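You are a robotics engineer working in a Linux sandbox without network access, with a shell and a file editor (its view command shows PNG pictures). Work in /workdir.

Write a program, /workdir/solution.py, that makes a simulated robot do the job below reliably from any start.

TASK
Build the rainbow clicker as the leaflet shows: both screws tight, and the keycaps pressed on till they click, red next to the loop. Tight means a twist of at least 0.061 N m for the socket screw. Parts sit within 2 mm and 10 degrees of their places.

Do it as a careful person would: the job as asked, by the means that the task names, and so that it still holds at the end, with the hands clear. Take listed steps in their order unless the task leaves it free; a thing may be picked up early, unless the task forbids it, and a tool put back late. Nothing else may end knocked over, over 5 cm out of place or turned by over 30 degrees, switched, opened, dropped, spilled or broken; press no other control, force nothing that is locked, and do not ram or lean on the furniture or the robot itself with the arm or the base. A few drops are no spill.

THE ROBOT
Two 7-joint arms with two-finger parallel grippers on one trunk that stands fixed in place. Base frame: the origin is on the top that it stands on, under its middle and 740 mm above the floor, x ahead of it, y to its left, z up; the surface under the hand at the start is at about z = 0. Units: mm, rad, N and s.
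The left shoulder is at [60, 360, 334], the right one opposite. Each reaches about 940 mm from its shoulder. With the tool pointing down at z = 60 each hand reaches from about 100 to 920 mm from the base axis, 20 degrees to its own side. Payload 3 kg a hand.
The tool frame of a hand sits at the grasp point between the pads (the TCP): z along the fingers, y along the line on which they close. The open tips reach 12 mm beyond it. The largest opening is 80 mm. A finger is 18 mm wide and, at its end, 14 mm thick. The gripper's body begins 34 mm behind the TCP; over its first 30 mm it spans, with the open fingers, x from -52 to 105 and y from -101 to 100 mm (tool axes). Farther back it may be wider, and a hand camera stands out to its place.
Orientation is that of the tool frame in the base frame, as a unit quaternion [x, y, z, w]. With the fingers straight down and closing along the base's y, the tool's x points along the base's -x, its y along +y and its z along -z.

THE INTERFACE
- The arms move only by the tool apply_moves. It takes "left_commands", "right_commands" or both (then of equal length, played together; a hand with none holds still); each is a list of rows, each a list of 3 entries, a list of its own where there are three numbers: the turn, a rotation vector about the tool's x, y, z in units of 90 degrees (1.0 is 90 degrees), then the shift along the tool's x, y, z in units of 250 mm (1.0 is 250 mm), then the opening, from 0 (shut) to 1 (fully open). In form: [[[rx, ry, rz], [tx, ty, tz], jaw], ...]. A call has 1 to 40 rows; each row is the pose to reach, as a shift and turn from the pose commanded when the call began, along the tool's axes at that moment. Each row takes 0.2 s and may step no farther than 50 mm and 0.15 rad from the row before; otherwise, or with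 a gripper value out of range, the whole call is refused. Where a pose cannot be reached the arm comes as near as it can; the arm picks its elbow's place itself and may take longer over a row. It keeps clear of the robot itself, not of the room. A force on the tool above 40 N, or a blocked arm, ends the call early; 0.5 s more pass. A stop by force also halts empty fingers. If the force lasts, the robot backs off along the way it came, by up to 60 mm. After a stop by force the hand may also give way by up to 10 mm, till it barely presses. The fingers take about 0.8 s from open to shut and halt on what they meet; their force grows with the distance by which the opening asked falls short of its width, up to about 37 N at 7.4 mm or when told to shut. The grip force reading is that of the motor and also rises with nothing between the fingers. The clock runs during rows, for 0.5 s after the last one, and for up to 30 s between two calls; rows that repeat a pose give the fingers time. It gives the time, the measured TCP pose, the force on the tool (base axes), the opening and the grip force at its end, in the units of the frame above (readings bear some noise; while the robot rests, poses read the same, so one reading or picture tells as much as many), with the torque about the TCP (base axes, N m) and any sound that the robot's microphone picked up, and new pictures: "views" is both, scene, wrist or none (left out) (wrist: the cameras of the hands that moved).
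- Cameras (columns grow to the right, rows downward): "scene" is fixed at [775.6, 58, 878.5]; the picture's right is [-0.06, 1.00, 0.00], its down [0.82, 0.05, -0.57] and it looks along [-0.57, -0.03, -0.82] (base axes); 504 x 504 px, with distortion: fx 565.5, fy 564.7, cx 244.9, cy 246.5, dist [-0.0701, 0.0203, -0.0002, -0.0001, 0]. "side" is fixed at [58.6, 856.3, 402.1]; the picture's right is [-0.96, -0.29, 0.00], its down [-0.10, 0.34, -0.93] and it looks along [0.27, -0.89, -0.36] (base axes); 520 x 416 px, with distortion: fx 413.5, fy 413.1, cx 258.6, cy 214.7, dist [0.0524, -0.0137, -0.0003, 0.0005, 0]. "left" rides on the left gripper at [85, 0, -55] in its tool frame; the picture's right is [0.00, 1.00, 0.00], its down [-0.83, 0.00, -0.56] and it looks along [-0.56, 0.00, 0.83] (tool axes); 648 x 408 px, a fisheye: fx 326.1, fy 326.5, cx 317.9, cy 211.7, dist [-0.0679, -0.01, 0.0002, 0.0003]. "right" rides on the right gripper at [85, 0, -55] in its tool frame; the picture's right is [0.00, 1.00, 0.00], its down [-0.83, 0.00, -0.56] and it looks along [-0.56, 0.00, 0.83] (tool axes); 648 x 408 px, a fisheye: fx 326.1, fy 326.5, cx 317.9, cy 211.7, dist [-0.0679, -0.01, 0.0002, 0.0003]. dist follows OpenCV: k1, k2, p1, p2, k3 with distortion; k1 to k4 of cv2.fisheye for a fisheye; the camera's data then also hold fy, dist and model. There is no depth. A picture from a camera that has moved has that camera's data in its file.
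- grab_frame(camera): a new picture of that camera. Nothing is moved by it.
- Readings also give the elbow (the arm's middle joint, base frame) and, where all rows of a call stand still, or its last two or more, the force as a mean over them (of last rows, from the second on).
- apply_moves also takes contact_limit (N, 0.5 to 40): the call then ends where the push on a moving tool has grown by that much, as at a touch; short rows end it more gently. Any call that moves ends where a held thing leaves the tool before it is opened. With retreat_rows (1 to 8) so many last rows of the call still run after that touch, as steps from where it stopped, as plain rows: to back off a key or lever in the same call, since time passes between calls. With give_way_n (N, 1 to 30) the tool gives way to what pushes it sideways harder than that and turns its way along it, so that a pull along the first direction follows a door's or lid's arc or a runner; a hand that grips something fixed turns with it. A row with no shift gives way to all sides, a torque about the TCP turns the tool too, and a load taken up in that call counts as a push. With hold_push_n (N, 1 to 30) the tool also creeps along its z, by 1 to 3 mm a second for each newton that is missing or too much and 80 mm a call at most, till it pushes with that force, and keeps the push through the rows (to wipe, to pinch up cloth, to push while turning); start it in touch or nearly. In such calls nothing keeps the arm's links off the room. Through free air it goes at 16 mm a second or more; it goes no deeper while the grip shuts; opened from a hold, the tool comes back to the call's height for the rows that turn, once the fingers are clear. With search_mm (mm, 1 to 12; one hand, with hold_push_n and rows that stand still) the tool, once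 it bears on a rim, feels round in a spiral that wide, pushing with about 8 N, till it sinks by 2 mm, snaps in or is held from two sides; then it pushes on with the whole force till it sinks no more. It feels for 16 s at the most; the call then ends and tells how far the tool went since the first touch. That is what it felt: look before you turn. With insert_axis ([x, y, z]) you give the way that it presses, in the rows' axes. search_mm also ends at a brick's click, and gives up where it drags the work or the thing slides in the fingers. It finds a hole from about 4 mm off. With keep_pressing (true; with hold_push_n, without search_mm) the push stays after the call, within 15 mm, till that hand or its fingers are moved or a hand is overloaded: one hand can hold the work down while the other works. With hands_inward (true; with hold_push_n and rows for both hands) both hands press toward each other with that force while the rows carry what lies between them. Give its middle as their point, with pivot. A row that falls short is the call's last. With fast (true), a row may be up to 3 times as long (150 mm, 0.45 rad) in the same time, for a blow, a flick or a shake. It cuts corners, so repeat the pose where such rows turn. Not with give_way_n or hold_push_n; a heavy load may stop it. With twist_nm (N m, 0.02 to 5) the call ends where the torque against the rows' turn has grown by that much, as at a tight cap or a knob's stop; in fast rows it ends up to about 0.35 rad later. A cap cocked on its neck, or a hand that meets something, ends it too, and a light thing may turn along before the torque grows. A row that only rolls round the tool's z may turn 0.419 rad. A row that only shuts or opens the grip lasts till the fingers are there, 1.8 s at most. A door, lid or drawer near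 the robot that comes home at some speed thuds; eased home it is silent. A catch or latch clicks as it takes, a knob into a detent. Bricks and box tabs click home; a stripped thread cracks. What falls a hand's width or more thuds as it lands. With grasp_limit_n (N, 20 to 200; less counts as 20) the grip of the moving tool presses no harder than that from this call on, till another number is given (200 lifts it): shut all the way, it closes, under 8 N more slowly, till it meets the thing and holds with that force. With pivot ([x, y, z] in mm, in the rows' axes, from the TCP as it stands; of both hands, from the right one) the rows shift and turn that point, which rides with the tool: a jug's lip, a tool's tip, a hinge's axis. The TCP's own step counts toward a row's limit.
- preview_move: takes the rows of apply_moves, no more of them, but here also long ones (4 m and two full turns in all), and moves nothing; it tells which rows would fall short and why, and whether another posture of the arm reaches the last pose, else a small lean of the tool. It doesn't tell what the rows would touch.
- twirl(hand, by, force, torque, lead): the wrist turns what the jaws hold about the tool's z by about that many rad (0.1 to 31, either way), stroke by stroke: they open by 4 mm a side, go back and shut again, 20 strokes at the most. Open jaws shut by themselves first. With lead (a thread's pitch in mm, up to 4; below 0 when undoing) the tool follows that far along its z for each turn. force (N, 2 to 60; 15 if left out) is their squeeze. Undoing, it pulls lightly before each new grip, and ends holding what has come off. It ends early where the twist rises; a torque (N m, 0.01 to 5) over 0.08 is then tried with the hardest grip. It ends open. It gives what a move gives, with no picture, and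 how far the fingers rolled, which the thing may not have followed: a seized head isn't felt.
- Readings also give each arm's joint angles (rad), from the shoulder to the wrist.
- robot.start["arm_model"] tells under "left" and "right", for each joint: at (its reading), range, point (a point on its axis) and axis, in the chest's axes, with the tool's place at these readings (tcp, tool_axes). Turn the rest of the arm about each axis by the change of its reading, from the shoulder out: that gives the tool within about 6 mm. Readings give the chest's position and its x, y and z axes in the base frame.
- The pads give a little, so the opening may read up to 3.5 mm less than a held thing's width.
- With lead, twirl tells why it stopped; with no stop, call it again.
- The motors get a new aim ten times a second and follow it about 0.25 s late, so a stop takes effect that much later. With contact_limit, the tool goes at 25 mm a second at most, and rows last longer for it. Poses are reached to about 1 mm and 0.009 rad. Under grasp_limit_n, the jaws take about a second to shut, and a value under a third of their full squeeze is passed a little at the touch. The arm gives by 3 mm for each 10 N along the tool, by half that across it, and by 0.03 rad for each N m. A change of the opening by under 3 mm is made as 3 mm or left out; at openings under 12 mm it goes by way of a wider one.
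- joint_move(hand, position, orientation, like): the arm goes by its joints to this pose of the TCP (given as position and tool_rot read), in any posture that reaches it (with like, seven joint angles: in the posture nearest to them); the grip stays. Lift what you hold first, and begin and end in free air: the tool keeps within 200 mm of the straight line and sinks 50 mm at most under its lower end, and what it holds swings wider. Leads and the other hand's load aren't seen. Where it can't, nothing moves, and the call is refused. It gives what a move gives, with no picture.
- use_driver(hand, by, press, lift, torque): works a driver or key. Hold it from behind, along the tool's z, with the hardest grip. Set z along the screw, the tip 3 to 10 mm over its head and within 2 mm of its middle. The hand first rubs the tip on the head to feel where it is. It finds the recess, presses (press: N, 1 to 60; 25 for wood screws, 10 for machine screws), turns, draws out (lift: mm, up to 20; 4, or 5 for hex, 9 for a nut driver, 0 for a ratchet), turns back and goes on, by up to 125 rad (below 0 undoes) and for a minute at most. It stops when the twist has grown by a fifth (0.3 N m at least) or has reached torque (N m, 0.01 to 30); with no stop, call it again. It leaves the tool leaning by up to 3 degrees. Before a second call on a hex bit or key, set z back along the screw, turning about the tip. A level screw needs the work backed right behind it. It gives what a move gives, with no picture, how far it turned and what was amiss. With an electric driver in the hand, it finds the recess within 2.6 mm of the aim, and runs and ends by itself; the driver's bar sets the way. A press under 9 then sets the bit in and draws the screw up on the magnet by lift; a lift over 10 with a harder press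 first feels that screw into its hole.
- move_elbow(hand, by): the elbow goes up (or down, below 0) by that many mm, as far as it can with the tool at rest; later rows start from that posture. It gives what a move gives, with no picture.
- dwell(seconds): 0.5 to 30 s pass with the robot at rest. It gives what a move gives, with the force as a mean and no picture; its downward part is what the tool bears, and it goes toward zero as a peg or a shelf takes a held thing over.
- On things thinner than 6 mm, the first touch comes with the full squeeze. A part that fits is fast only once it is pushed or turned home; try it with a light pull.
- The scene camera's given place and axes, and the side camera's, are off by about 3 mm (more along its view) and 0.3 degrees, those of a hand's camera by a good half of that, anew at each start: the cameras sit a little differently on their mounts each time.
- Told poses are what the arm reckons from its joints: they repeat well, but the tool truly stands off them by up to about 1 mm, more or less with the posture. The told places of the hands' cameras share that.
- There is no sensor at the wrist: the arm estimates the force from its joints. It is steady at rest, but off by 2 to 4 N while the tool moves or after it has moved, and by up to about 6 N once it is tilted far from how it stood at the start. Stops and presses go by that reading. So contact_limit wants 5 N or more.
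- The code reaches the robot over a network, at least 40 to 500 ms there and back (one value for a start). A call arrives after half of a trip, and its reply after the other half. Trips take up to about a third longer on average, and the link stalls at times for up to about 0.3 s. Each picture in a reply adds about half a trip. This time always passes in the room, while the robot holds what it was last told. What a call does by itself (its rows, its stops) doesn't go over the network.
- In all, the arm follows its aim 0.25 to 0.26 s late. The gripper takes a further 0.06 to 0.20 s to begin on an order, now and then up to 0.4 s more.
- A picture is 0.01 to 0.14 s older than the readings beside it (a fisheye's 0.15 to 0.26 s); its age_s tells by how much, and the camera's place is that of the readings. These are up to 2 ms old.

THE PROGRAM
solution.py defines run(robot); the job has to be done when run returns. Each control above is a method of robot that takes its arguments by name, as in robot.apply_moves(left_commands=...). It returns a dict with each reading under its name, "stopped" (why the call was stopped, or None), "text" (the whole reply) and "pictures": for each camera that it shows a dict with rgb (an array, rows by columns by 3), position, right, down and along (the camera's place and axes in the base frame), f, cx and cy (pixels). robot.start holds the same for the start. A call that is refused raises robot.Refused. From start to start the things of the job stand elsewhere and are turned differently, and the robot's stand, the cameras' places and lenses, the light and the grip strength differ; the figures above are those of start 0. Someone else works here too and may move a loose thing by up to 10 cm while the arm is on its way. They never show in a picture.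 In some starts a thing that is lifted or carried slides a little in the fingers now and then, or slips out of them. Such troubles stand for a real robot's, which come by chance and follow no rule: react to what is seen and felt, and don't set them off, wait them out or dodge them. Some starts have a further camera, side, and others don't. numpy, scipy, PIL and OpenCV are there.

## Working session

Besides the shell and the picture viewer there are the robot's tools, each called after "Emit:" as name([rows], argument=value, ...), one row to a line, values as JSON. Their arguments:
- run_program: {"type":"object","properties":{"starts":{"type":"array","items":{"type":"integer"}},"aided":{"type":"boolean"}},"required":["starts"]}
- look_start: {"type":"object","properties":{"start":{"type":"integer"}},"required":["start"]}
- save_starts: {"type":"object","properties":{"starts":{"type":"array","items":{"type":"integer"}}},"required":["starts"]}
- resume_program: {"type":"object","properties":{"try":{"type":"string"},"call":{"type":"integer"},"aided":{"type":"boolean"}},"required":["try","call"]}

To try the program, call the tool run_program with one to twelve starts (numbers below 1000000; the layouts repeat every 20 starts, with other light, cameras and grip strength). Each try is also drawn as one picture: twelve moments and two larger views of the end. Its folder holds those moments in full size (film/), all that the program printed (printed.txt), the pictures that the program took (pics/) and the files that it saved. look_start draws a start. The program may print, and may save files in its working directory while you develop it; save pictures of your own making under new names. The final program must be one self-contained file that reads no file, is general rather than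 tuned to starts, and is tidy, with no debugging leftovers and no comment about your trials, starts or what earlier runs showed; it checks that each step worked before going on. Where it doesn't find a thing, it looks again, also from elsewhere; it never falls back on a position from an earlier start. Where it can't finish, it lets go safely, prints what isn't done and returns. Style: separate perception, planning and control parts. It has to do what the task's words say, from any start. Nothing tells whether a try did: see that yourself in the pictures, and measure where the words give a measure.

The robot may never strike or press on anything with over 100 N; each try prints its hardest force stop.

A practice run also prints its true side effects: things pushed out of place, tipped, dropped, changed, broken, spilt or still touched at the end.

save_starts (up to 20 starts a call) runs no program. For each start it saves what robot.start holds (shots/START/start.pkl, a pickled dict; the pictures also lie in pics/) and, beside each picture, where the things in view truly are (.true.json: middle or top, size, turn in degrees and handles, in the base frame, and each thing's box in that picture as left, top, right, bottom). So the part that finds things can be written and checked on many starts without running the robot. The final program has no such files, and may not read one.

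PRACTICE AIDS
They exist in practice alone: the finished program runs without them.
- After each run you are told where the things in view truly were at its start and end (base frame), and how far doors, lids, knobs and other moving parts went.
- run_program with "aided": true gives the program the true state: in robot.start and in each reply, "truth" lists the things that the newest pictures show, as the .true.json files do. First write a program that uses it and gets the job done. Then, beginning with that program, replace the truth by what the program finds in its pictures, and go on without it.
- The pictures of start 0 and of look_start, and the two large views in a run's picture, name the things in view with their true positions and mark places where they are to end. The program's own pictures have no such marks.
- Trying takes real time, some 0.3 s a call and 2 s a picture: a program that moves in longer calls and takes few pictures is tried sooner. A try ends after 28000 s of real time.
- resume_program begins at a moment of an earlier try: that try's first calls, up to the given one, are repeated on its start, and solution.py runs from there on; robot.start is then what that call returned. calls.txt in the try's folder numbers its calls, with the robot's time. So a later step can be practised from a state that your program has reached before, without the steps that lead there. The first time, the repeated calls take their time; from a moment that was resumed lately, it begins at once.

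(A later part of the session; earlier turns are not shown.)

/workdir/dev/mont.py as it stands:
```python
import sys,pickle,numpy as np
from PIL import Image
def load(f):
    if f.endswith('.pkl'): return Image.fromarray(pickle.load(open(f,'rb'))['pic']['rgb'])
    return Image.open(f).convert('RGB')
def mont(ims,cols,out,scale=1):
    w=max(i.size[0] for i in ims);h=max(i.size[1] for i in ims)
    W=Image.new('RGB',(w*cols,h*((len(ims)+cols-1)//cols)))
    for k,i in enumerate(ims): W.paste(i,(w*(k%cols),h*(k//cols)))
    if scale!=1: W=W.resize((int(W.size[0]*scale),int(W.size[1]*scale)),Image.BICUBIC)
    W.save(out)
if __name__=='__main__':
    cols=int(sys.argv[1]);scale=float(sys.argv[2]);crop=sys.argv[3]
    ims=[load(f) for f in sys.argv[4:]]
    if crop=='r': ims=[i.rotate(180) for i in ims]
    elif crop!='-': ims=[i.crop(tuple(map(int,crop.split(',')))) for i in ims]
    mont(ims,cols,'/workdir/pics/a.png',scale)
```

Emit:
run_program(starts=[342,343,344,345,346,347,348,349,350,351,352,353], aided=false)

```text
start 342: the program ran to its end; ended at 2205 s after 1400 calls; force stops 0; side effects: none; picture: runs/067_start342/film.png
truly, at the start (base frame, mm): key switch middle [175.0, 190.0, 5.0], turned -114.0 degrees; key switch middle [304.0, 190.0, 5.0], turned 92.0 degrees; key switch middle [191.0, 51.0, 13.0], turned -11.0 degrees; key switch middle [388.0, 66.0, 13.0], turned -24.0 degrees; key switch middle [383.0, -74.0, 13.0], turned 68.0 degrees; key switch middle [49.0, 98.0, 5.0], turned 150.0 degrees; top plate middle [342.0, -128.0, 16.0], turned -85.0 degrees; keycap middle [362.0, -315.0, 10.0], turned -133.0 degrees; keycap middle [196.0, -377.0, 2.0], turned -39.0 degrees; keycap middle [346.0, -275.0, 10.0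], turned -158.0 degrees; keycap middle [275.0, -289.0, 10.0], turned -103.0 degrees; keycap middle [356.0, -404.0, 8.0], turned 6.0 degrees; keycap middle [214.0, -314.0, 10.0], turned -115.0 degrees; socket screw middle [439.0, 76.0, -1.0], turned 56.0 degrees; socket screw middle [410.0, 27.0, 7.0], turned -146.0 degrees; hex screwdriver middle [406.0, -359.0, 56.0], turned -85.0 degrees
truly, at the end (base frame, mm): key switch middle [254.0, -149.0, 24.0], turned 95.0 degrees; key switch middle [248.0, -71.0, 24.0], turned -85.0 degrees; key switch middle [250.0, -97.0, 24.0], turned 5.0 degrees; top plate middle [253.0, -136.0, 24.0], turned -85.0 degrees; keycap middle [248.0, -71.0, 37.0], turned 94.0 degrees; keycap middle [250.0, -97.0, 37.0], turned -85.0 degrees; keycap middle [252.0, -123.0, 37.0], turned -176.0 degrees; keycap middle [254.0, -149.0, 37.0], turned -85.0 degrees; keycap middle [256.0, -175.0, 37.0], turned -86.0 degrees; keycap middle [258.0, -201.0, 37.0], turned -85.0 degrees; socket screw middle [261.0, -229.0, 24.0], turned 83.0 degrees; socket screw middle [245.0, -42.0, 24.0], turned 93.0 degrees; hex screwdriver middle [407.0, -358.0, 56.0], turned -85.0 degrees; folded yellow t-shirt middle [493.0, -560.0, 35.0], turned -84.0 degrees; folded yellow t-shirt middle [504.0, -566.0, 14.0], turned -87.0 degrees; shirts board middle [492.0, -563.0, 0.0], turned -85.0 degrees
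The clicker is built.

start 343: the program ran to its end; ended at 1727 s after 1123 calls; force stops 0; side effects: none; picture: runs/067_start343/film.png
truly, at the start (base frame, mm): key switch middle [270.0, 170.0, 14.0], turned 34.0 degrees; key switch middle [237.0, 123.0, 14.0], turned -41.0 degrees; key switch middle [166.0, 235.0, 6.0], turned 146.0 degrees; key switch middle [444.0, -240.0, 14.0], turned -31.0 degrees; key switch middle [341.0, 130.0, 14.0], turned -85.0 degrees; key switch middle [198.0, 56.0, 6.0], turned -11.0 degrees; top plate middle [374.0, -89.0, 17.0], turned -84.0 degrees; keycap middle [369.0, -290.0, 11.0], turned -74.0 degrees; keycap middle [292.0, -372.0, 10.0], turned -139.0 degrees; keycap middle [364.0, -246.0, 11.0], turned -81.0 degrees; keycap middle [302.0, -224.0, 11.0], turned -88.0 degrees; keycap middle [397.0, -348.0, 11.0], turned -55.0 degrees; keycap middle [239.0, -326.0, 8.0], turned 82.0 degrees; socket screw middle [457.0, 137.0, 0.0], turned 136.0 degrees; socket screw middle [417.0, 27.0, 8.0], turned -107.0 degrees; clicker leaflet middle [623.0, -152.0, 129.0], turned -81.0 degrees
truly, at the end (base frame, mm): key switch middle [282.0, -59.0, 25.0], turned 95.0 degrees; key switch middle [289.0, -136.0, 25.0], turned 5.0 degrees; key switch middle [291.0, -162.0, 25.0], turned 95.0 degrees; key switch middle [280.0, -33.0, 25.0], turned 5.0 degrees; key switch middle [287.0, -111.0, 25.0], turned -175.0 degrees; key switch middle [284.0, -85.0, 25.0], turned 5.0 degrees; top plate middle [286.0, -98.0, 25.0], turned -85.0 degrees; keycap middle [280.0, -33.0, 38.0], turned -85.0 degrees; keycap middle [282.0, -59.0, 38.0], turned 95.0 degrees; keycap middle [284.0, -85.0, 38.0], turned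 -86.0 degrees; keycap middle [287.0, -111.0, 38.0], turned -175.0 degrees; keycap middle [289.0, -136.0, 38.0], turned 5.0 degrees; keycap middle [291.0, -162.0, 38.0], turned 5.0 degrees; socket screw middle [294.0, -191.0, 24.0], turned -58.0 degrees; socket screw middle [277.0, -4.0, 24.0], turned -154.0 degrees; hex screwdriver middle [440.0, -317.0, 57.0], turned -85.0 degrees
The clicker is built.

start 344: the program ran to its end; ended at 1630 s after 936 calls; force stops 0; side effects: none; picture: runs/067_start344/film.png
truly, at the start (base frame, mm): key switch middle [240.0, 237.0, 2.0], turned 133.0 degrees; key switch middle [193.0, 62.0, 2.0], turned 33.0 degrees; key switch middle [349.0, 229.0, 2.0], turned -126.0 degrees; key switch middle [428.0, -57.0, 10.0], turned 13.0 degrees; key switch middle [455.0, 152.0, 10.0], turned -108.0 degrees; key switch middle [240.0, 312.0, 2.0], turned 173.0 degrees; top plate middle [350.0, -62.0, 12.0], turned -96.0 degrees; keycap middle [305.0, -258.0, 7.0], turned -86.0 degrees; keycap middle [93.0, -168.0, -1.0], turned -97.0 degrees; keycap middle [310.0, -213.0, 7.0], turned -93.0 degrees; keycap middle [255.0, -208.0, 7.0], turned -114.0 degrees; keycap middle [304.0, -336.0, 4.0], turned 168.0 degrees; keycap middle [211.0, -255.0, 7.0], turned 148.0 degrees; socket screw middle [422.0, 142.0, 3.0], turned -160.0 degrees; socket screw middle [436.0, 27.0, 3.0], turned -94.0 degrees; hex screwdriver middle [371.0, -300.0, 53.0], turned -96.0 degrees
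truly, at the end (base frame, mm): key switch middle [268.0, 12.0, 21.0], turned 174.0 degrees; key switch middle [265.0, -14.0, 21.0], turned -6.0 degrees; key switch middle [263.0, -40.0, 21.0], turned -96.0 degrees; key switch middle [260.0, -65.0, 21.0], turned 84.0 degrees; key switch middle [254.0, -117.0, 21.0], turned -96.0 degrees; key switch middle [257.0, -92.0, 21.0], turned -96.0 degrees; top plate middle [262.0, -53.0, 20.0], turned -96.0 degrees; keycap middle [268.0, 12.0, 33.0], turned -96.0 degrees; keycap middle [265.0, -14.0, 33.0], turned -96.0 degrees; keycap middle [263.0, -40.0, 33.0], turned 174.0 degrees; keycap middle [260.0, -65.0, 33.0], turned -96.0 degrees; keycap middle [257.0, -92.0, 33.0], turned 84.0 degrees; keycap middle [254.0, -117.0, 33.0], turned 174.0 degrees; socket screw middle [271.0, 41.0, 20.0], turned -84.0 degrees; socket screw middle [251.0, -146.0, 20.0], turned -35.0 degrees; folded yellow t-shirt middle [421.0, -513.0, 31.0], turned -95.0 degrees
The clicker is built.

start 345: the program ran to its end; ended at 1711 s after 1093 calls; force stops 0; side effects: none; picture: runs/067_start345/film.png
truly, at the start (base frame, mm): key switch middle [278.0, 343.0, 0.0], turned 19.0 degrees; key switch middle [302.0, 404.0, 3.0], turned 63.0 degrees; key switch middle [101.0, 191.0, 3.0], turned -158.0 degrees; key switch middle [498.0, 228.0, 0.0], turned 136.0 degrees; key switch middle [417.0, 96.0, 11.0], turned 159.0 degrees; key switch middle [175.0, 202.0, 3.0], turned -62.0 degrees; top plate middle [362.0, 41.0, 13.0], turned -97.0 degrees; keycap middle [314.0, -155.0, 8.0], turned -87.0 degrees; keycap middle [226.0, -238.0, 0.0], turned -97.0 degrees; keycap middle [319.0, -110.0, 8.0], turned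 -94.0 degrees; keycap middle [283.0, -94.0, 8.0], turned 165.0 degrees; keycap middle [298.0, -243.0, 0.0], turned 131.0 degrees; keycap middle [174.0, -195.0, 4.0], turned -119.0 degrees; socket screw middle [401.0, 226.0, 5.0], turned -27.0 degrees; socket screw middle [418.0, 168.0, 5.0], turned -129.0 degrees; clicker leaflet middle [582.0, -71.0, 126.0], turned -94.0 degrees
truly, at the end (base frame, mm): key switch middle [272.0, 39.0, 22.0], turned -97.0 degrees; key switch middle [275.0, 66.0, 22.0], turned 173.0 degrees; key switch middle [266.0, -12.0, 22.0], turned -7.0 degrees; key switch middle [281.0, 117.0, 22.0], turned 83.0 degrees; key switch middle [278.0, 91.0, 22.0], turned -97.0 degrees; top plate middle [273.0, 52.0, 22.0], turned -97.0 degrees; keycap middle [281.0, 117.0, 34.0], turned -98.0 degrees; keycap middle [278.0, 91.0, 34.0], turned -98.0 degrees; keycap middle [275.0, 66.0, 34.0], turned -8.0 degrees; keycap middle [272.0, 39.0, 34.0], turned 82.0 degrees; keycap middle [269.0, 14.0, 34.0], turned 83.0 degrees; keycap middle [266.0, -12.0, 34.0], turned 173.0 degrees; socket screw middle [285.0, 146.0, 21.0], turned -82.0 degrees; socket screw middle [262.0, -41.0, 21.0], turned 176.0 degrees; folded yellow t-shirt middle [426.0, -411.0, 32.0], turned -95.0 degrees; yellow t-shirt middle [511.0, 463.0, 27.0], its own corners (two of the hem, then the upper outer ends) [[510.0, 398.0, -5.0], [511.0, 446.0, -5.0], [614.0, 486.0, -6.0], [432.0, 418.0, -6.0]], the middle of its top edge [533.0, 540.0, -5.0], 19% lying open
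The clicker is built.

start 346: the program ran to its end; ended at 1742 s after 1181 calls; force stops 0; side effects: none; picture: runs/067_start346/film.png
truly, at the start (base frame, mm): key switch middle [178.0, 142.0, 8.0], turned 112.0 degrees; key switch middle [73.0, 182.0, 0.0], turned -125.0 degrees; key switch middle [278.0, 334.0, 0.0], turned 46.0 degrees; key switch middle [369.0, -47.0, 8.0], turned 149.0 degrees; key switch middle [381.0, -139.0, 0.0], turned 124.0 degrees; key switch middle [264.0, 263.0, 0.0], turned -68.0 degrees; top plate middle [287.0, -25.0, 10.0], turned -97.0 degrees; keycap middle [240.0, -221.0, 5.0], turned -87.0 degrees; keycap middle [141.0, -257.0, 5.0], turned 52.0 degrees; keycap middle [245.0, -176.0, 5.0], turned -94.0 degrees; keycap middle [89.0, -155.0, -3.0], turned -74.0 degrees; keycap middle [234.0, -266.0, 5.0], turned -80.0 degrees; keycap middle [185.0, -215.0, 5.0], turned -108.0 degrees; socket screw middle [341.0, 152.0, 2.0], turned -76.0 degrees; socket screw middle [356.0, 77.0, 2.0], turned -52.0 degrees; clicker leaflet middle [554.0, 14.0, 123.0], turned -95.0 degrees
truly, at the end (base frame, mm): key switch middle [202.0, 24.0, 19.0], turned -97.0 degrees; key switch middle [196.0, -28.0, 19.0], turned -97.0 degrees; key switch middle [190.0, -80.0, 19.0], turned 83.0 degrees; key switch middle [205.0, 50.0, 19.0], turned 83.0 degrees; key switch middle [193.0, -54.0, 19.0], turned 173.0 degrees; key switch middle [199.0, -2.0, 19.0], turned -7.0 degrees; top plate middle [198.0, -15.0, 19.0], turned -97.0 degrees; keycap middle [205.0, 50.0, 31.0], turned -97.0 degrees; keycap middle [202.0, 24.0, 31.0], turned 84.0 degrees; keycap middle [199.0, -2.0, 31.0], turned 173.0 degrees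; keycap middle [196.0, -28.0, 31.0], turned -7.0 degrees; keycap middle [193.0, -54.0, 31.0], turned -97.0 degrees; keycap middle [190.0, -80.0, 31.0], turned -97.0 degrees; socket screw middle [209.0, 79.0, 18.0], turned -111.0 degrees; socket screw middle [187.0, -108.0, 18.0], turned 85.0 degrees; folded yellow t-shirt middle [352.0, -477.0, 29.0], turned -95.0 degrees
The clicker is built.

start 347: the program ran to its end; ended at 2814 s after 1542 calls; force stops 0; side effects: none; picture: runs/067_start347/film.png
truly, at the start (base frame, mm): key switch middle [241.0, 243.0, 13.0], turned -72.0 degrees; key switch middle [288.0, 385.0, 5.0], turned 133.0 degrees; key switch middle [179.0, 222.0, 2.0], turned -111.0 degrees; key switch middle [461.0, 65.0, 2.0], turned -15.0 degrees; key switch middle [455.0, 25.0, 2.0], turned 46.0 degrees; key switch middle [248.0, 374.0, 5.0], turned -175.0 degrees; top plate middle [339.0, 28.0, 15.0], turned -94.0 degrees; keycap middle [290.0, -170.0, 10.0], turned -85.0 degrees; keycap middle [239.0, -241.0, 8.0], turned -9.0 degrees; keycap middle [303.0, -125.0, 10.0], turned -91.0 degrees; keycap middle [180.0, -144.0, 10.0], turned 52.0 degrees; keycap middle [284.0, -245.0, 8.0], turned -49.0 degrees; keycap middle [244.0, -166.0, 10.0], turned -105.0 degrees; socket screw middle [415.0, 251.0, 7.0], turned -149.0 degrees; socket screw middle [349.0, 209.0, 7.0], turned -92.0 degrees; hex screwdriver middle [366.0, -210.0, 56.0], turned -94.0 degrees
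truly, at the end (base frame, mm): key switch middle [256.0, 101.0, 24.0], turned -4.0 degrees; key switch middle [255.0, 76.0, 24.0], turned 176.0 degrees; key switch middle [253.0, 50.0, 24.0], turned -94.0 degrees; key switch middle [251.0, 24.0, 24.0], turned -94.0 degrees; key switch middle [249.0, -2.0, 24.0], turned -4.0 degrees; key switch middle [247.0, -28.0, 24.0], turned -4.0 degrees; top plate middle [252.0, 37.0, 24.0], turned -94.0 degrees; keycap middle [256.0, 101.0, 36.0], turned 175.0 degrees; keycap middle [255.0, 76.0, 36.0], turned 85.0 degrees; keycap middle [253.0, 50.0, 36.0], turned -4.0 degrees; keycap middle [251.0, 24.0, 36.0], turned -4.0 degrees; keycap middle [249.0, -2.0, 36.0], turned -95.0 degrees; keycap middle [247.0, -28.0, 36.0], turned 176.0 degrees; socket screw middle [244.0, -57.0, 23.0], turned 138.0 degrees; socket screw middle [259.0, 130.0, 23.0], turned -101.0 degrees; folded yellow t-shirt middle [421.0, -422.0, 35.0], turned -93.0 degrees
The clicker is built.

start 348: the program ran to its end; ended at 1520 s after 999 calls; force stops 0; side effects: none; picture: runs/067_start348/film.png
truly, at the start (base frame, mm): key switch middle [233.0, 154.0, 16.0], turned -14.0 degrees; key switch middle [234.0, 373.0, 8.0], turned 122.0 degrees; key switch middle [254.0, 261.0, 16.0], turned 86.0 degrees; key switch middle [442.0, -34.0, 16.0], turned -94.0 degrees; key switch middle [423.0, 106.0, 16.0], turned 152.0 degrees; key switch middle [271.0, 213.0, 16.0], turned 87.0 degrees; top plate middle [360.0, 49.0, 18.0], turned -93.0 degrees; keycap middle [325.0, -129.0, 13.0], turned 141.0 degrees; keycap middle [189.0, -209.0, 10.0], turned -94.0 degrees; keycap middle [341.0, -91.0, 13.0], turned 87.0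 degrees; keycap middle [253.0, -79.0, 13.0], turned -23.0 degrees; keycap middle [342.0, -208.0, 13.0], turned -36.0 degrees; keycap middle [194.0, -125.0, 11.0], turned 168.0 degrees; socket screw middle [530.0, 253.0, 2.0], turned 73.0 degrees; socket screw middle [483.0, 228.0, 2.0], turned -120.0 degrees; hex screwdriver middle [392.0, -189.0, 59.0], turned -93.0 degrees
truly, at the end (base frame, mm): key switch middle [274.0, 118.0, 27.0], turned 87.0 degrees; key switch middle [269.0, 14.0, 27.0], turned 177.0 degrees; key switch middle [270.0, 40.0, 27.0], turned 177.0 degrees; key switch middle [267.0, -12.0, 27.0], turned -3.0 degrees; key switch middle [273.0, 92.0, 27.0], turned 87.0 degrees; key switch middle [272.0, 66.0, 27.0], turned 177.0 degrees; top plate middle [270.0, 53.0, 27.0], turned -93.0 degrees; keycap middle [274.0, 118.0, 39.0], turned 86.0 degrees; keycap middle [273.0, 92.0, 39.0], turned -93.0 degrees; keycap middle [272.0, 66.0, 39.0], turned 177.0 degrees; keycap middle [270.0, 40.0, 39.0], turned -3.0 degrees; keycap middle [269.0, 14.0, 39.0], turned 176.0 degrees; keycap middle [267.0, -12.0, 39.0], turned 177.0 degrees; socket screw middle [266.0, -41.0, 26.0], turned -64.0 degrees; socket screw middle [276.0, 147.0, 26.0], turned 167.0 degrees; yellow t-shirt middle [483.0, 479.0, 32.0], its own corners (two of the hem, then the upper outer ends) [[486.0, 414.0, 0.0], [484.0, 462.0, 0.0], [585.0, 507.0, -1.0], [408.0, 429.0, 0.0]], the middle of its top edge [501.0, 557.0, 0.0], 19% lying open
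The clicker is built.

start 349: the program ran to its end; ended at 1668 s after 1075 calls; force stops 0; side effects: none; picture: runs/067_start349/film.png
truly, at the start (base frame, mm): key switch middle [210.0, 134.0, 13.0], turned 1.0 degrees; key switch middle [148.0, 272.0, 5.0], turned -83.0 degrees; key switch middle [252.0, 196.0, 13.0], turned -45.0 degrees; key switch middle [454.0, 217.0, 5.0], turned 3.0 degrees; key switch middle [417.0, 48.0, 13.0], turned 102.0 degrees; key switch middle [219.0, 187.0, 13.0], turned 101.0 degrees; top plate middle [343.0, 21.0, 15.0], turned -91.0 degrees; keycap middle [316.0, -179.0, 10.0], turned -81.0 degrees; keycap middle [237.0, -266.0, 2.0], turned -54.0 degrees; keycap middle [316.0, -134.0, 10.0], turned -88.0 degrees; keycap middle [229.0, -137.0, 10.0], turned 156.0 degrees; keycap middle [306.0, -242.0, 10.0], turned -141.0 degrees; keycap middle [172.0, -152.0, 2.0], turned -25.0 degrees; socket screw middle [360.0, 211.0, 7.0], turned 105.0 degrees; socket screw middle [420.0, 171.0, 7.0], turned 136.0 degrees; clicker leaflet middle [597.0, 7.0, 128.0], turned -87.0 degrees
truly, at the end (base frame, mm): key switch middle [253.0, -14.0, 24.0], turned 89.0 degrees; key switch middle [252.0, -40.0, 24.0], turned -1.0 degrees; key switch middle [254.0, 90.0, 24.0], turned -1.0 degrees; key switch middle [253.0, 38.0, 24.0], turned 89.0 degrees; key switch middle [254.0, 64.0, 24.0], turned 179.0 degrees; key switch middle [253.0, 12.0, 24.0], turned 179.0 degrees; top plate middle [254.0, 25.0, 24.0], turned -91.0 degrees; keycap middle [254.0, 90.0, 36.0], turned -92.0 degrees; keycap middle [254.0, 64.0, 36.0], turned 179.0 degrees; keycap middle [253.0, 38.0, 36.0], turned 179.0 degrees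; keycap middle [253.0, 12.0, 36.0], turned 89.0 degrees; keycap middle [253.0, -14.0, 36.0], turned 89.0 degrees; keycap middle [252.0, -40.0, 36.0], turned -91.0 degrees; socket screw middle [255.0, 119.0, 23.0], turned -72.0 degrees; socket screw middle [252.0, -69.0, 23.0], turned -48.0 degrees; yellow t-shirt middle [448.0, 457.0, 29.0], its own corners (two of the hem, then the upper outer ends) [[453.0, 391.0, -3.0], [449.0, 440.0, -3.0], [548.0, 489.0, -4.0], [374.0, 404.0, -4.0]], the middle of its top edge [462.0, 535.0, -3.0], 19% lying open
The clicker is built.

start 350: the program ran to its end; ended at 2765 s after 1525 calls; force stops 0; side effects: none; picture: runs/067_start350/film.png
truly, at the start (base frame, mm): key switch middle [166.0, 164.0, 3.0], turned 50.0 degrees; key switch middle [169.0, 309.0, 0.0], turned -73.0 degrees; key switch middle [196.0, 362.0, 0.0], turned -121.0 degrees; key switch middle [438.0, 31.0, 0.0], turned 154.0 degrees; key switch middle [433.0, 114.0, 0.0], turned 127.0 degrees; key switch middle [149.0, 259.0, -3.0], turned -135.0 degrees; top plate middle [336.0, 38.0, 10.0], turned -86.0 degrees; keycap middle [324.0, -164.0, 5.0], turned -76.0 degrees; keycap middle [248.0, -230.0, 5.0], turned -76.0 degrees; keycap middle [321.0, -119.0, 5.0], turned -83.0 degrees; keycap middle [222.0, -152.0, 5.0], turned -74.0 degrees; keycap middle [336.0, -238.0, 3.0], turned -160.0 degrees; keycap middle [132.0, -121.0, -3.0], turned -162.0 degrees; socket screw middle [327.0, 257.0, 2.0], turned 167.0 degrees; socket screw middle [423.0, 177.0, -3.0], turned 10.0 degrees; hex screwdriver middle [397.0, -194.0, 51.0], turned -86.0 degrees
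truly, at the end (base frame, mm): key switch middle [243.0, 98.0, 19.0], turned 94.0 degrees; key switch middle [250.0, -5.0, 19.0], turned -86.0 degrees; key switch middle [244.0, 72.0, 19.0], turned 4.0 degrees; key switch middle [246.0, 46.0, 19.0], turned -176.0 degrees; key switch middle [248.0, 20.0, 19.0], turned -86.0 degrees; key switch middle [251.0, -31.0, 19.0], turned 94.0 degrees; top plate middle [247.0, 34.0, 19.0], turned -86.0 degrees; keycap middle [243.0, 98.0, 31.0], turned -86.0 degrees; keycap middle [244.0, 72.0, 31.0], turned 4.0 degrees; keycap middle [246.0, 46.0, 31.0], turned 4.0 degrees; keycap middle [248.0, 20.0, 31.0], turned 4.0 degrees; keycap middle [250.0, -5.0, 31.0], turned -176.0 degrees; keycap middle [251.0, -31.0, 31.0], turned -176.0 degrees; socket screw middle [241.0, 127.0, 18.0], turned -55.0 degrees; socket screw middle [253.0, -61.0, 18.0], turned 117.0 degrees; yellow t-shirt middle [405.0, 480.0, 24.0], its own corners (two of the hem, then the upper outer ends) [[416.0, 416.0, -8.0], [408.0, 463.0, -8.0], [502.0, 521.0, -9.0], [336.0, 422.0, -8.0]], the middle of its top edge [412.0, 560.0, -8.0], 19% lying open
The clicker is built.

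start 351: the program ran to its end; ended at 1560 s after 1053 calls; force stops 0; side effects: none; picture: runs/067_start351/film.png
truly, at the start (base frame, mm): key switch middle [203.0, 77.0, 15.0], turned -90.0 degrees; key switch middle [200.0, 130.0, 15.0], turned -153.0 degrees; key switch middle [210.0, 253.0, 15.0], turned 37.0 degrees; key switch middle [465.0, 33.0, 7.0], turned -27.0 degrees; key switch middle [390.0, 64.0, 15.0], turned 36.0 degrees; key switch middle [269.0, 286.0, 7.0], turned -149.0 degrees; top plate middle [352.0, 6.0, 18.0], turned -84.0 degrees; keycap middle [348.0, -196.0, 12.0], turned -74.0 degrees; keycap middle [233.0, -293.0, 8.0], turned -158.0 degrees; keycap middle [363.0, -139.0, 12.0], turned -36.0 degrees; keycap middle [197.0, -128.0, 4.0], turned -4.0 degrees; keycap middle [375.0, -273.0, 9.0], turned 98.0 degrees; keycap middle [307.0, -259.0, 12.0], turned 157.0 degrees; socket screw middle [396.0, 234.0, 9.0], turned -107.0 degrees; socket screw middle [447.0, 163.0, 1.0], turned -66.0 degrees; hex screwdriver middle [421.0, -223.0, 58.0], turned -84.0 degrees
truly, at the end (base frame, mm): key switch middle [257.0, 36.0, 26.0], turned -84.0 degrees; key switch middle [262.0, -16.0, 26.0], turned -84.0 degrees; key switch middle [265.0, -42.0, 26.0], turned 96.0 degrees; key switch middle [267.0, -67.0, 26.0], turned -174.0 degrees; key switch middle [254.0, 62.0, 26.0], turned 96.0 degrees; key switch middle [259.0, 10.0, 26.0], turned -84.0 degrees; top plate middle [260.0, -3.0, 26.0], turned -84.0 degrees; keycap middle [254.0, 62.0, 39.0], turned 6.0 degrees; keycap middle [257.0, 36.0, 39.0], turned -174.0 degrees; keycap middle [259.0, 10.0, 39.0], turned -83.0 degrees; keycap middle [262.0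, -16.0, 39.0], turned -84.0 degrees; keycap middle [265.0, -42.0, 39.0], turned 6.0 degrees; keycap middle [267.0, -67.0, 39.0], turned 96.0 degrees; socket screw middle [251.0, 91.0, 26.0], turned -120.0 degrees; socket screw middle [270.0, -96.0, 26.0], turned -77.0 degrees; yellow t-shirt middle [404.0, 451.0, 31.0], its own corners (two of the hem, then the upper outer ends) [[418.0, 386.0, -1.0], [408.0, 434.0, -1.0], [500.0, 495.0, -1.0], [338.0, 389.0, -1.0]], the middle of its top edge [409.0, 530.0, 0.0], 19% lying open
The clicker is built.

start 352: the program ran to its end; ended at 2335 s after 1426 calls; force stops 0; side effects: none; picture: runs/067_start352/film.png
truly, at the start (base frame, mm): key switch middle [240.0, 358.0, 9.0], turned -2.0 degrees; key switch middle [182.0, 366.0, 9.0], turned -105.0 degrees; key switch middle [150.0, 413.0, 9.0], turned 152.0 degrees; key switch middle [405.0, 286.0, 1.0], turned 9.0 degrees; key switch middle [318.0, 16.0, 9.0], turned 34.0 degrees; key switch middle [254.0, 458.0, 1.0], turned -143.0 degrees; top plate middle [300.0, 151.0, 12.0], turned -88.0 degrees; keycap middle [282.0, -50.0, 6.0], turned -78.0 degrees; keycap middle [212.0, -110.0, 6.0], turned 163.0 degrees; keycap middle [280.0, -5.0, 6.0], turned -85.0 degrees; keycap middle [157.0, -30.0, 6.0], turned -6.0 degrees; keycap middle [292.0, -104.0, 6.0], turned -22.0 degrees; keycap middle [141.0, -113.0, -2.0], turned 33.0 degrees; socket screw middle [405.0, 337.0, -5.0], turned 148.0 degrees; socket screw middle [353.0, 243.0, 3.0], turned -41.0 degrees; clicker leaflet middle [545.0, 227.0, 124.0], turned -86.0 degrees
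truly, at the end (base frame, mm): key switch middle [249.0, 159.0, 20.0], turned 88.0 degrees; key switch middle [246.0, 81.0, 20.0], turned 178.0 degrees; key switch middle [251.0, 211.0, 20.0], turned 88.0 degrees; key switch middle [250.0, 185.0, 20.0], turned -2.0 degrees; key switch middle [247.0, 107.0, 20.0], turned -92.0 degrees; top plate middle [248.0, 145.0, 20.0], turned 88.0 degrees; keycap middle [251.0, 211.0, 33.0], turned 178.0 degrees; keycap middle [250.0, 185.0, 33.0], turned 178.0 degrees; keycap middle [249.0, 159.0, 33.0], turned 178.0 degrees; keycap middle [248.0, 133.0, 33.0], turned -93.0 degrees; keycap middle [247.0, 107.0, 33.0], turned -92.0 degrees; keycap middle [246.0, 81.0, 33.0], turned 88.0 degrees; socket screw middle [252.0, 240.0, 19.0], turned -69.0 degrees; socket screw middle [245.0, 52.0, 19.0], turned 157.0 degrees; yellow t-shirt middle [386.0, 591.0, 25.0], its own corners (two of the hem, then the upper outer ends) [[394.0, 526.0, -7.0], [388.0, 574.0, -7.0], [484.0, 628.0, -7.0], [314.0, 534.0, -7.0]], the middle of its top edge [396.0, 670.0, -7.0], 19% lying open
The clicker is built.

start 353: the program ran to its end; ended at 2804 s after 1944 calls; force stops 0; side effects: none; picture: runs/067_start353/film.png
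truly, at the start (base frame, mm): key switch middle [254.0, 100.0, 9.0], turned -123.0 degrees; key switch middle [283.0, 136.0, 9.0], turned 168.0 degrees; key switch middle [68.0, -97.0, 9.0], turned 9.0 degrees; key switch middle [389.0, -191.0, 17.0], turned -88.0 degrees; key switch middle [422.0, -253.0, 17.0], turned -126.0 degrees; key switch middle [104.0, 112.0, 9.0], turned 23.0 degrees; top plate middle [333.0, -187.0, 19.0], turned -89.0 degrees; keycap middle [310.0, -387.0, 14.0], turned -79.0 degrees; keycap middle [177.0, -413.0, 10.0], turned -103.0 degrees; keycap middle [310.0, -342.0, 14.0], turned -86.0 degrees; keycap middle [221.0, -332.0, 14.0], turned -23.0 degrees; keycap middle [311.0, -432.0, 14.0], turned -72.0 degrees; keycap middle [270.0, -387.0, 14.0], turned 110.0 degrees; socket screw middle [450.0, -6.0, 2.0], turned -40.0 degrees; socket screw middle [410.0, -94.0, 10.0], turned -110.0 degrees; hex screwdriver middle [381.0, -421.0, 60.0], turned -89.0 degrees
truly, at the end (base frame, mm): key switch middle [281.0, -146.0, 28.0], turned -90.0 degrees; key switch middle [281.0, -224.0, 28.0], turned -180.0 degrees; key switch middle [281.0, -120.0, 28.0], turned -180.0 degrees; key switch middle [281.0, -198.0, 28.0], turned -180.0 degrees; key switch middle [281.0, -250.0, 28.0], turned 90.0 degrees; top plate middle [281.0, -185.0, 27.0], turned -90.0 degrees; keycap middle [281.0, -120.0, 40.0], turned 90.0 degrees; keycap middle [281.0, -146.0, 40.0], turned -180.0 degrees; keycap middle [281.0, -172.0, 40.0], turned -179.0 degrees; keycap middle [281.0, -198.0, 40.0], turned 0.0 degrees; keycap middle [281.0, -224.0, 40.0], turned 0.0 degrees; keycap middle [281.0, -250.0, 40.0], turned 180.0 degrees; socket screw middle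 [281.0, -91.0, 27.0], turned 43.0 degrees; socket screw middle [282.0, -279.0, 27.0], turned -123.0 degrees; hex screwdriver middle [416.0, -418.0, 60.0], turned -30.0 degrees; folded yellow t-shirt middle [454.0, -627.0, 38.0], turned -88.0 degrees
The clicker is built.
```

```bash
cd /workdir && cp solution.py /tmp/solution_067.py && ls runs/067_start342 runs/067_start342/film && cat runs/067_start347/printed.txt | head && tail -3 runs/067_start342/calls.txt
```

```text
runs/067_start342:
calls.txt
film
film.png
pics
printed.txt
solution.py

runs/067_start342/film:
00_0s.png
01_52s.png
02_129s.png
03_201s.png
04_312s.png
05_484s.png
06_749s.png
07_924s.png
08_1138s.png
09_1408s.png
10_1830s.png
11_2205s.png
The clicker is built.
1396 2201.3 s preview_move
1397 2203.2 s apply_moves
1398 2204.7 s joint_move
```

View /workdir/runs/067_start347/film.png

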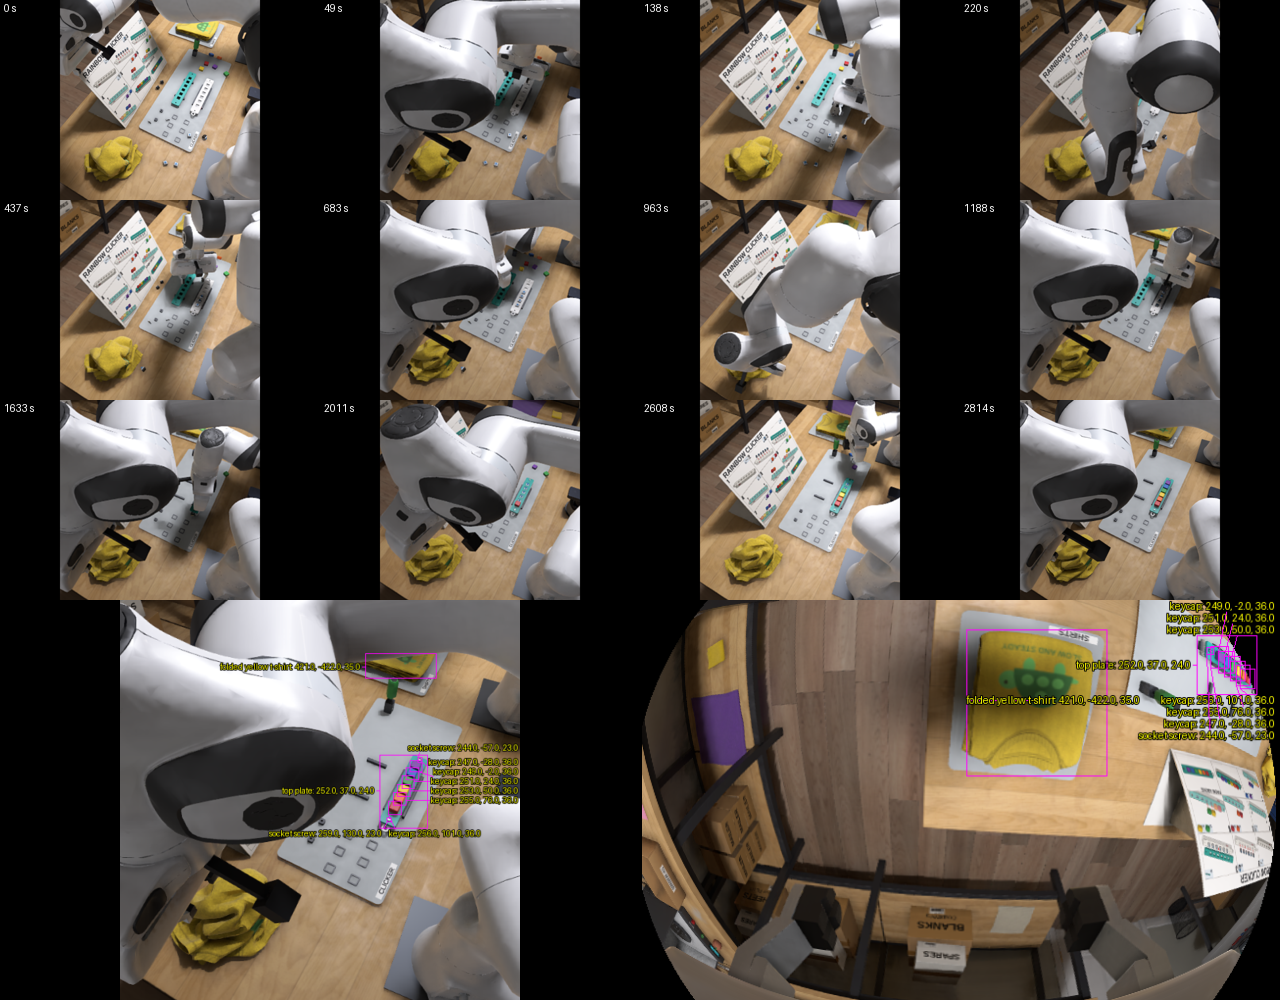

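```bash
cd /workdir && ls runs/067_start347/film; python dev/mont.py 3 1.0 - $(ls runs/067_start347/film/*.png | sed -n '1p;4p;5p;6p;7p;11p'); cp pics/a.png pics/b.png; python dev/mont.py 4 0.8 - $(for s in 342 343 344 345 346 347 348 349 350 351 352 353; do ls runs/067_start$s/film/*.png | tail -1; done)
```

```text
00_0s.png
01_49s.png
02_138s.png
03_220s.png
04_437s.png
05_683s.png
06_963s.png
07_1188s.png
08_1633s.png
09_2011s.png
10_2608s.png
11_2814s.png
```

View /workdir/pics/b.png

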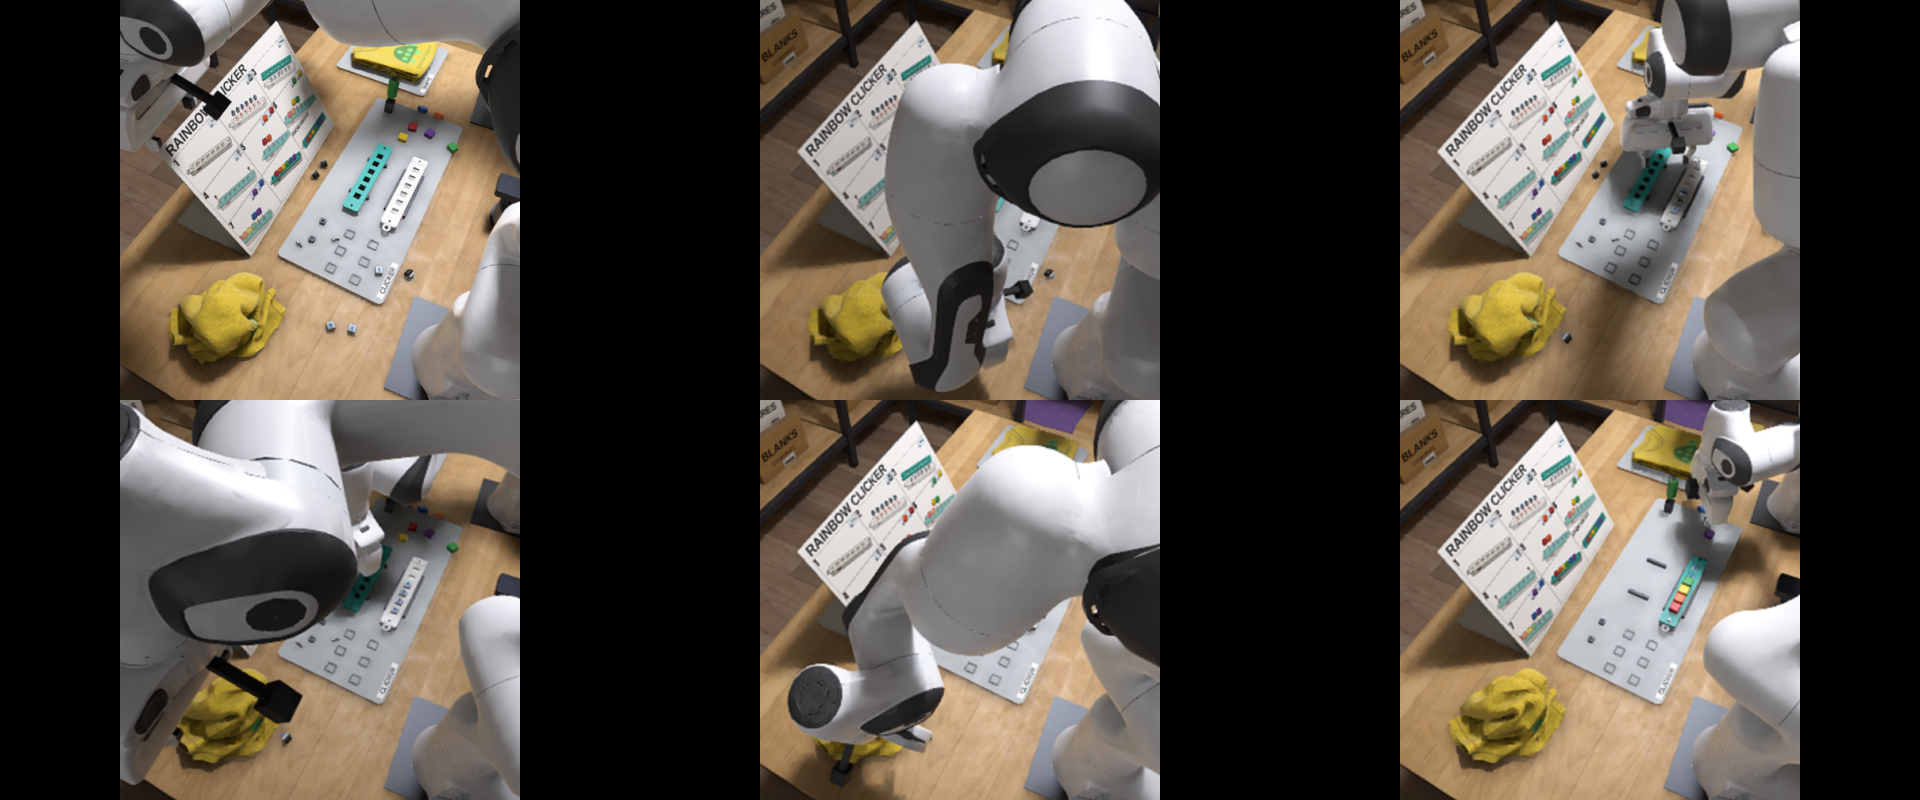

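View /workdir/pics/a.png

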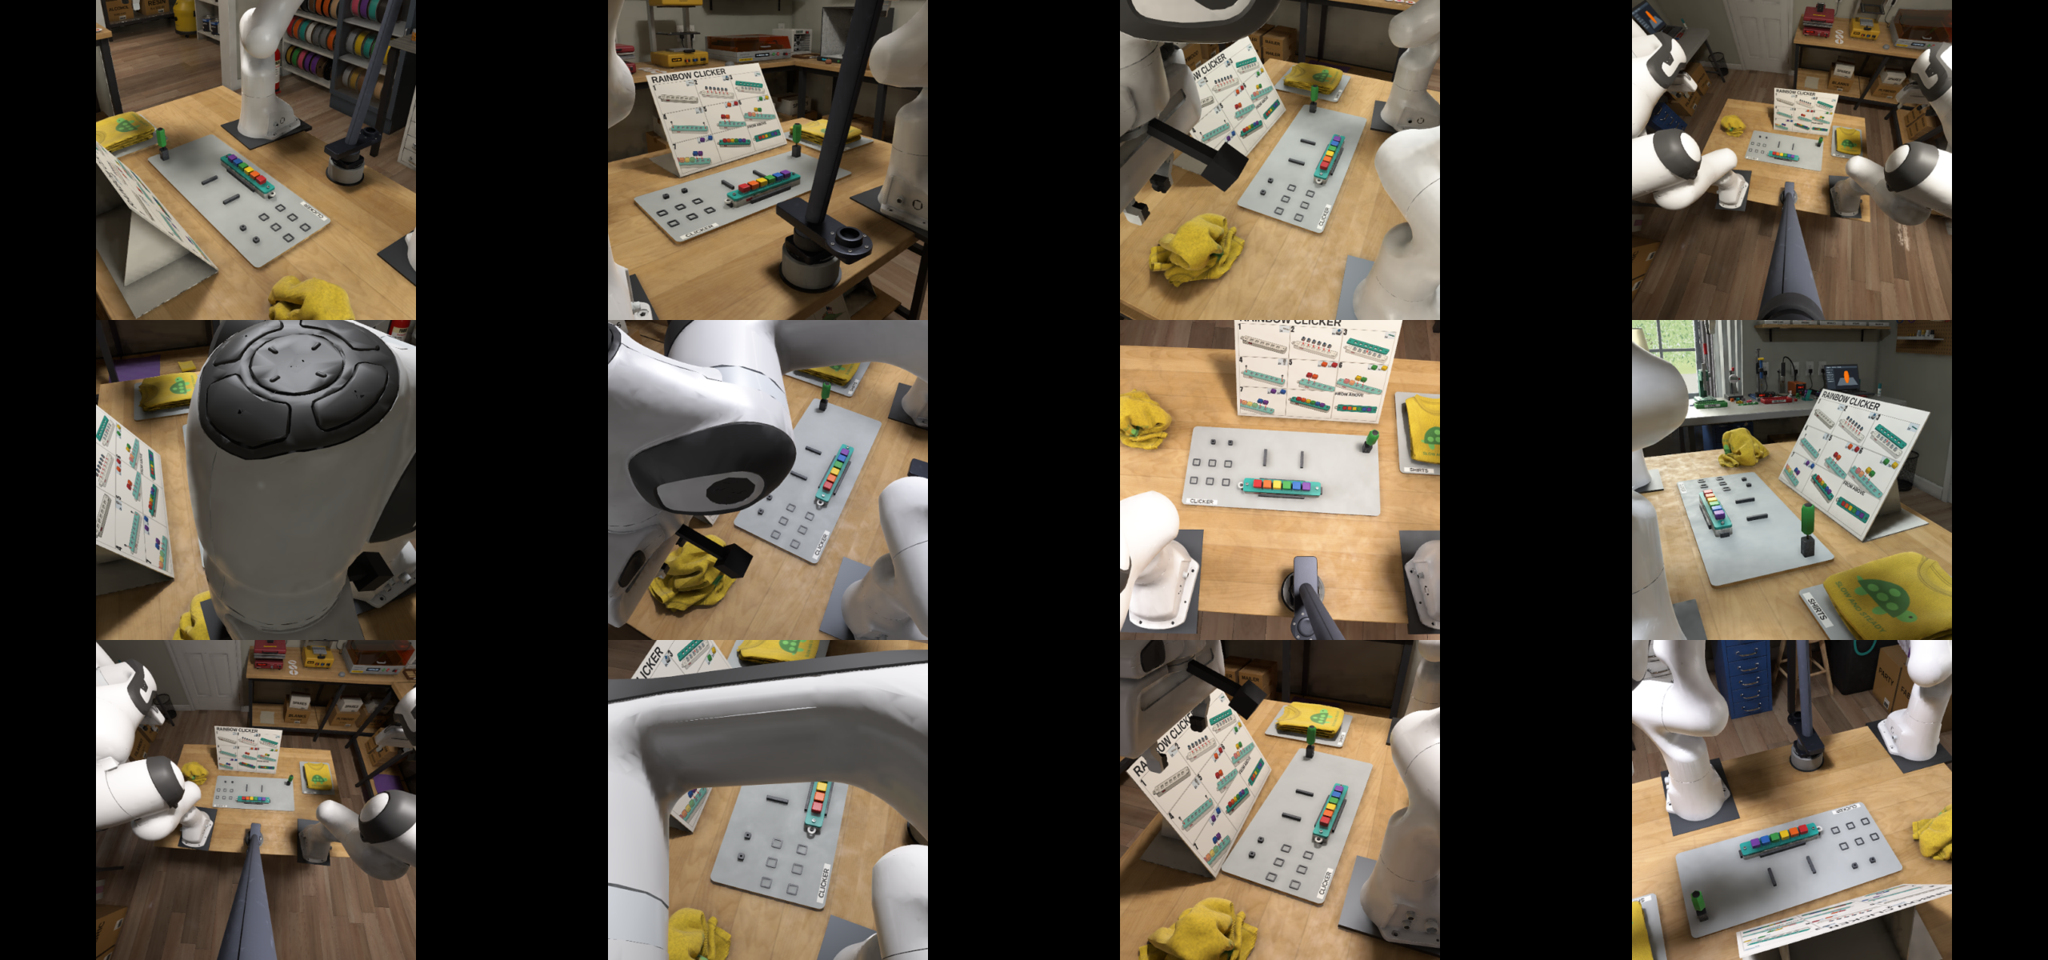

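```bash
cd /workdir && ls runs/067_start347/pics | grep png | wc -l; ls runs/067_start347/pics | grep png | sed -n '20,140p' | tr '\n' ' '; cat runs/067_start347/pics/$(ls runs/067_start347/pics | grep json | sed -n 60p); echo; cut -d' ' -f4- runs/067_start3*/calls.txt | sort | uniq -c | sort -rn | head; for s in 342 343 344 345 346 347 348 349 350 351 352 353; do echo $s $(ls runs/067_start$s/pics | grep -c png); done
```

```text
227
056_left.png 059_left.png 063_left.png 094_left.png 098_left.png 105_right.png 1069_right.png 1083_right.png 1086_right.png 1089_right.png 1092_right.png 1095_right.png 1098_right.png 1101_right.png 1104_right.png 1107_right.png 1119_right.png 1122_right.png 1127_right.png 1138_right.png 1152_right.png 1156_right.png 1159_right.png 1162_right.png 1168_left.png 1171_left.png 1175_left.png 1183_right.png 1187_right.png 118_right.png 1200_right.png 1221_right.png 1224_right.png 1227_right.png 1243_right.png 1247_right.png 1250_right.png 1253_right.png 1256_right.png 125_right.png 1276_right.png 1280_right.png 1283_right.png 1304_right.png 1308_right.png 1311_right.png 1329_left.png 132_left.png 1333_left.png 1338_left.png 1350_left.png 1354_left.png 1358_left.png 136_left.png 1375_left.png 1379_left.png 1383_left.png 1399_left.png 1402_left.png 1405_left.png 1413_left.png 1424_left.png 1427_left.png 1431_left.png 1434_left.png 1442_left.png 1456_left.png 1461_right.png 1464_right.png 1471_left.png 147_left.png 1480_left.png 1491_left.png 1494_left.png 1498_left.png 1505_right.png 1509_right.png 1521_right.png 1546_right.png 1549_right.png 1552_right.png 1559_right.png 1573_right.png 1576_right.png 1579_right.png 1587_left.png 1594_left.png 1604_left.png 1610_right.png 1613_right.png 164_left.png 175_left.png 180_left.png 183_left.png 189_right.png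 205_right.png 208_right.png 211_right.png 231_right.png 234_right.png 237_right.png 245_right.png 255_right.png 262_left.png 265_left.png 276_left.png 290_left.png 293_left.png 296_left.png 299_left.png 302_left.png 306_left.png 311_left.png 315_left.png 318_left.png 322_left.png 325_left.png 328_left.png 334_left.png 354_left.png 357_left.png {"position": [355.5, 98.6, 139.5], "right": [0.4981, 0.8672, -0.0032], "down": [0.8196, -0.4696, 0.3283], "along": [0.2831, -0.1661, -0.9446], "f": 326.1, "cx": 317.9, "cy": 211.7, "fy": 326.5, "dist": [-0.0679, -0.01, 0.0002, 0.0003], "model": "fisheye", "age_s": 0.231}
  12063 apply_moves
   2300 preview_move
    787 joint_move
    130 move_elbow
342 193
343 163
344 137
345 147
346 155
347 227
348 150
349 140
350 278
351 147
352 174
353 225
```

```bash
cd /workdir && cat > dev/sheet.py <<'E'
# usage: sheet.py dir lo hi cols scale [out]
import sys,glob,os,cv2,numpy as np
d,lo,hi,cols,sc=sys.argv[1],int(sys.argv[2]),int(sys.argv[3]),int(sys.argv[4]),float(sys.argv[5])
fs=sorted((int(os.path.basename(f).split('_')[0]),f) for f in glob.glob(d+'/pics/*.png'))
ims=[]
for n,f in fs:
    if lo<=n<=hi and n>0:
        im=cv2.resize(cv2.imread(f),None,fx=sc,fy=sc,interpolation=cv2.INTER_AREA);cv2.putText(im,str(n),(2,14),0,.5,(0,0,255));ims.append(im)
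while len(ims)%cols: ims.append(ims[0]*0)
cv2.imwrite(sys.argv[6] if len(sys.argv)>6 else 'pics/a.png',np.vstack([np.hstack(ims[i:i+cols]) for i in range(0,len(ims),cols)]))
E
python dev/sheet.py runs/067_start347 130 400 7 0.42; awk '$2>430 && $2<690' runs/067_start347/calls.txt | sed -n '1p;$p'
```

```text
246 430.6 s apply_moves
370 689.0 s apply_moves
```

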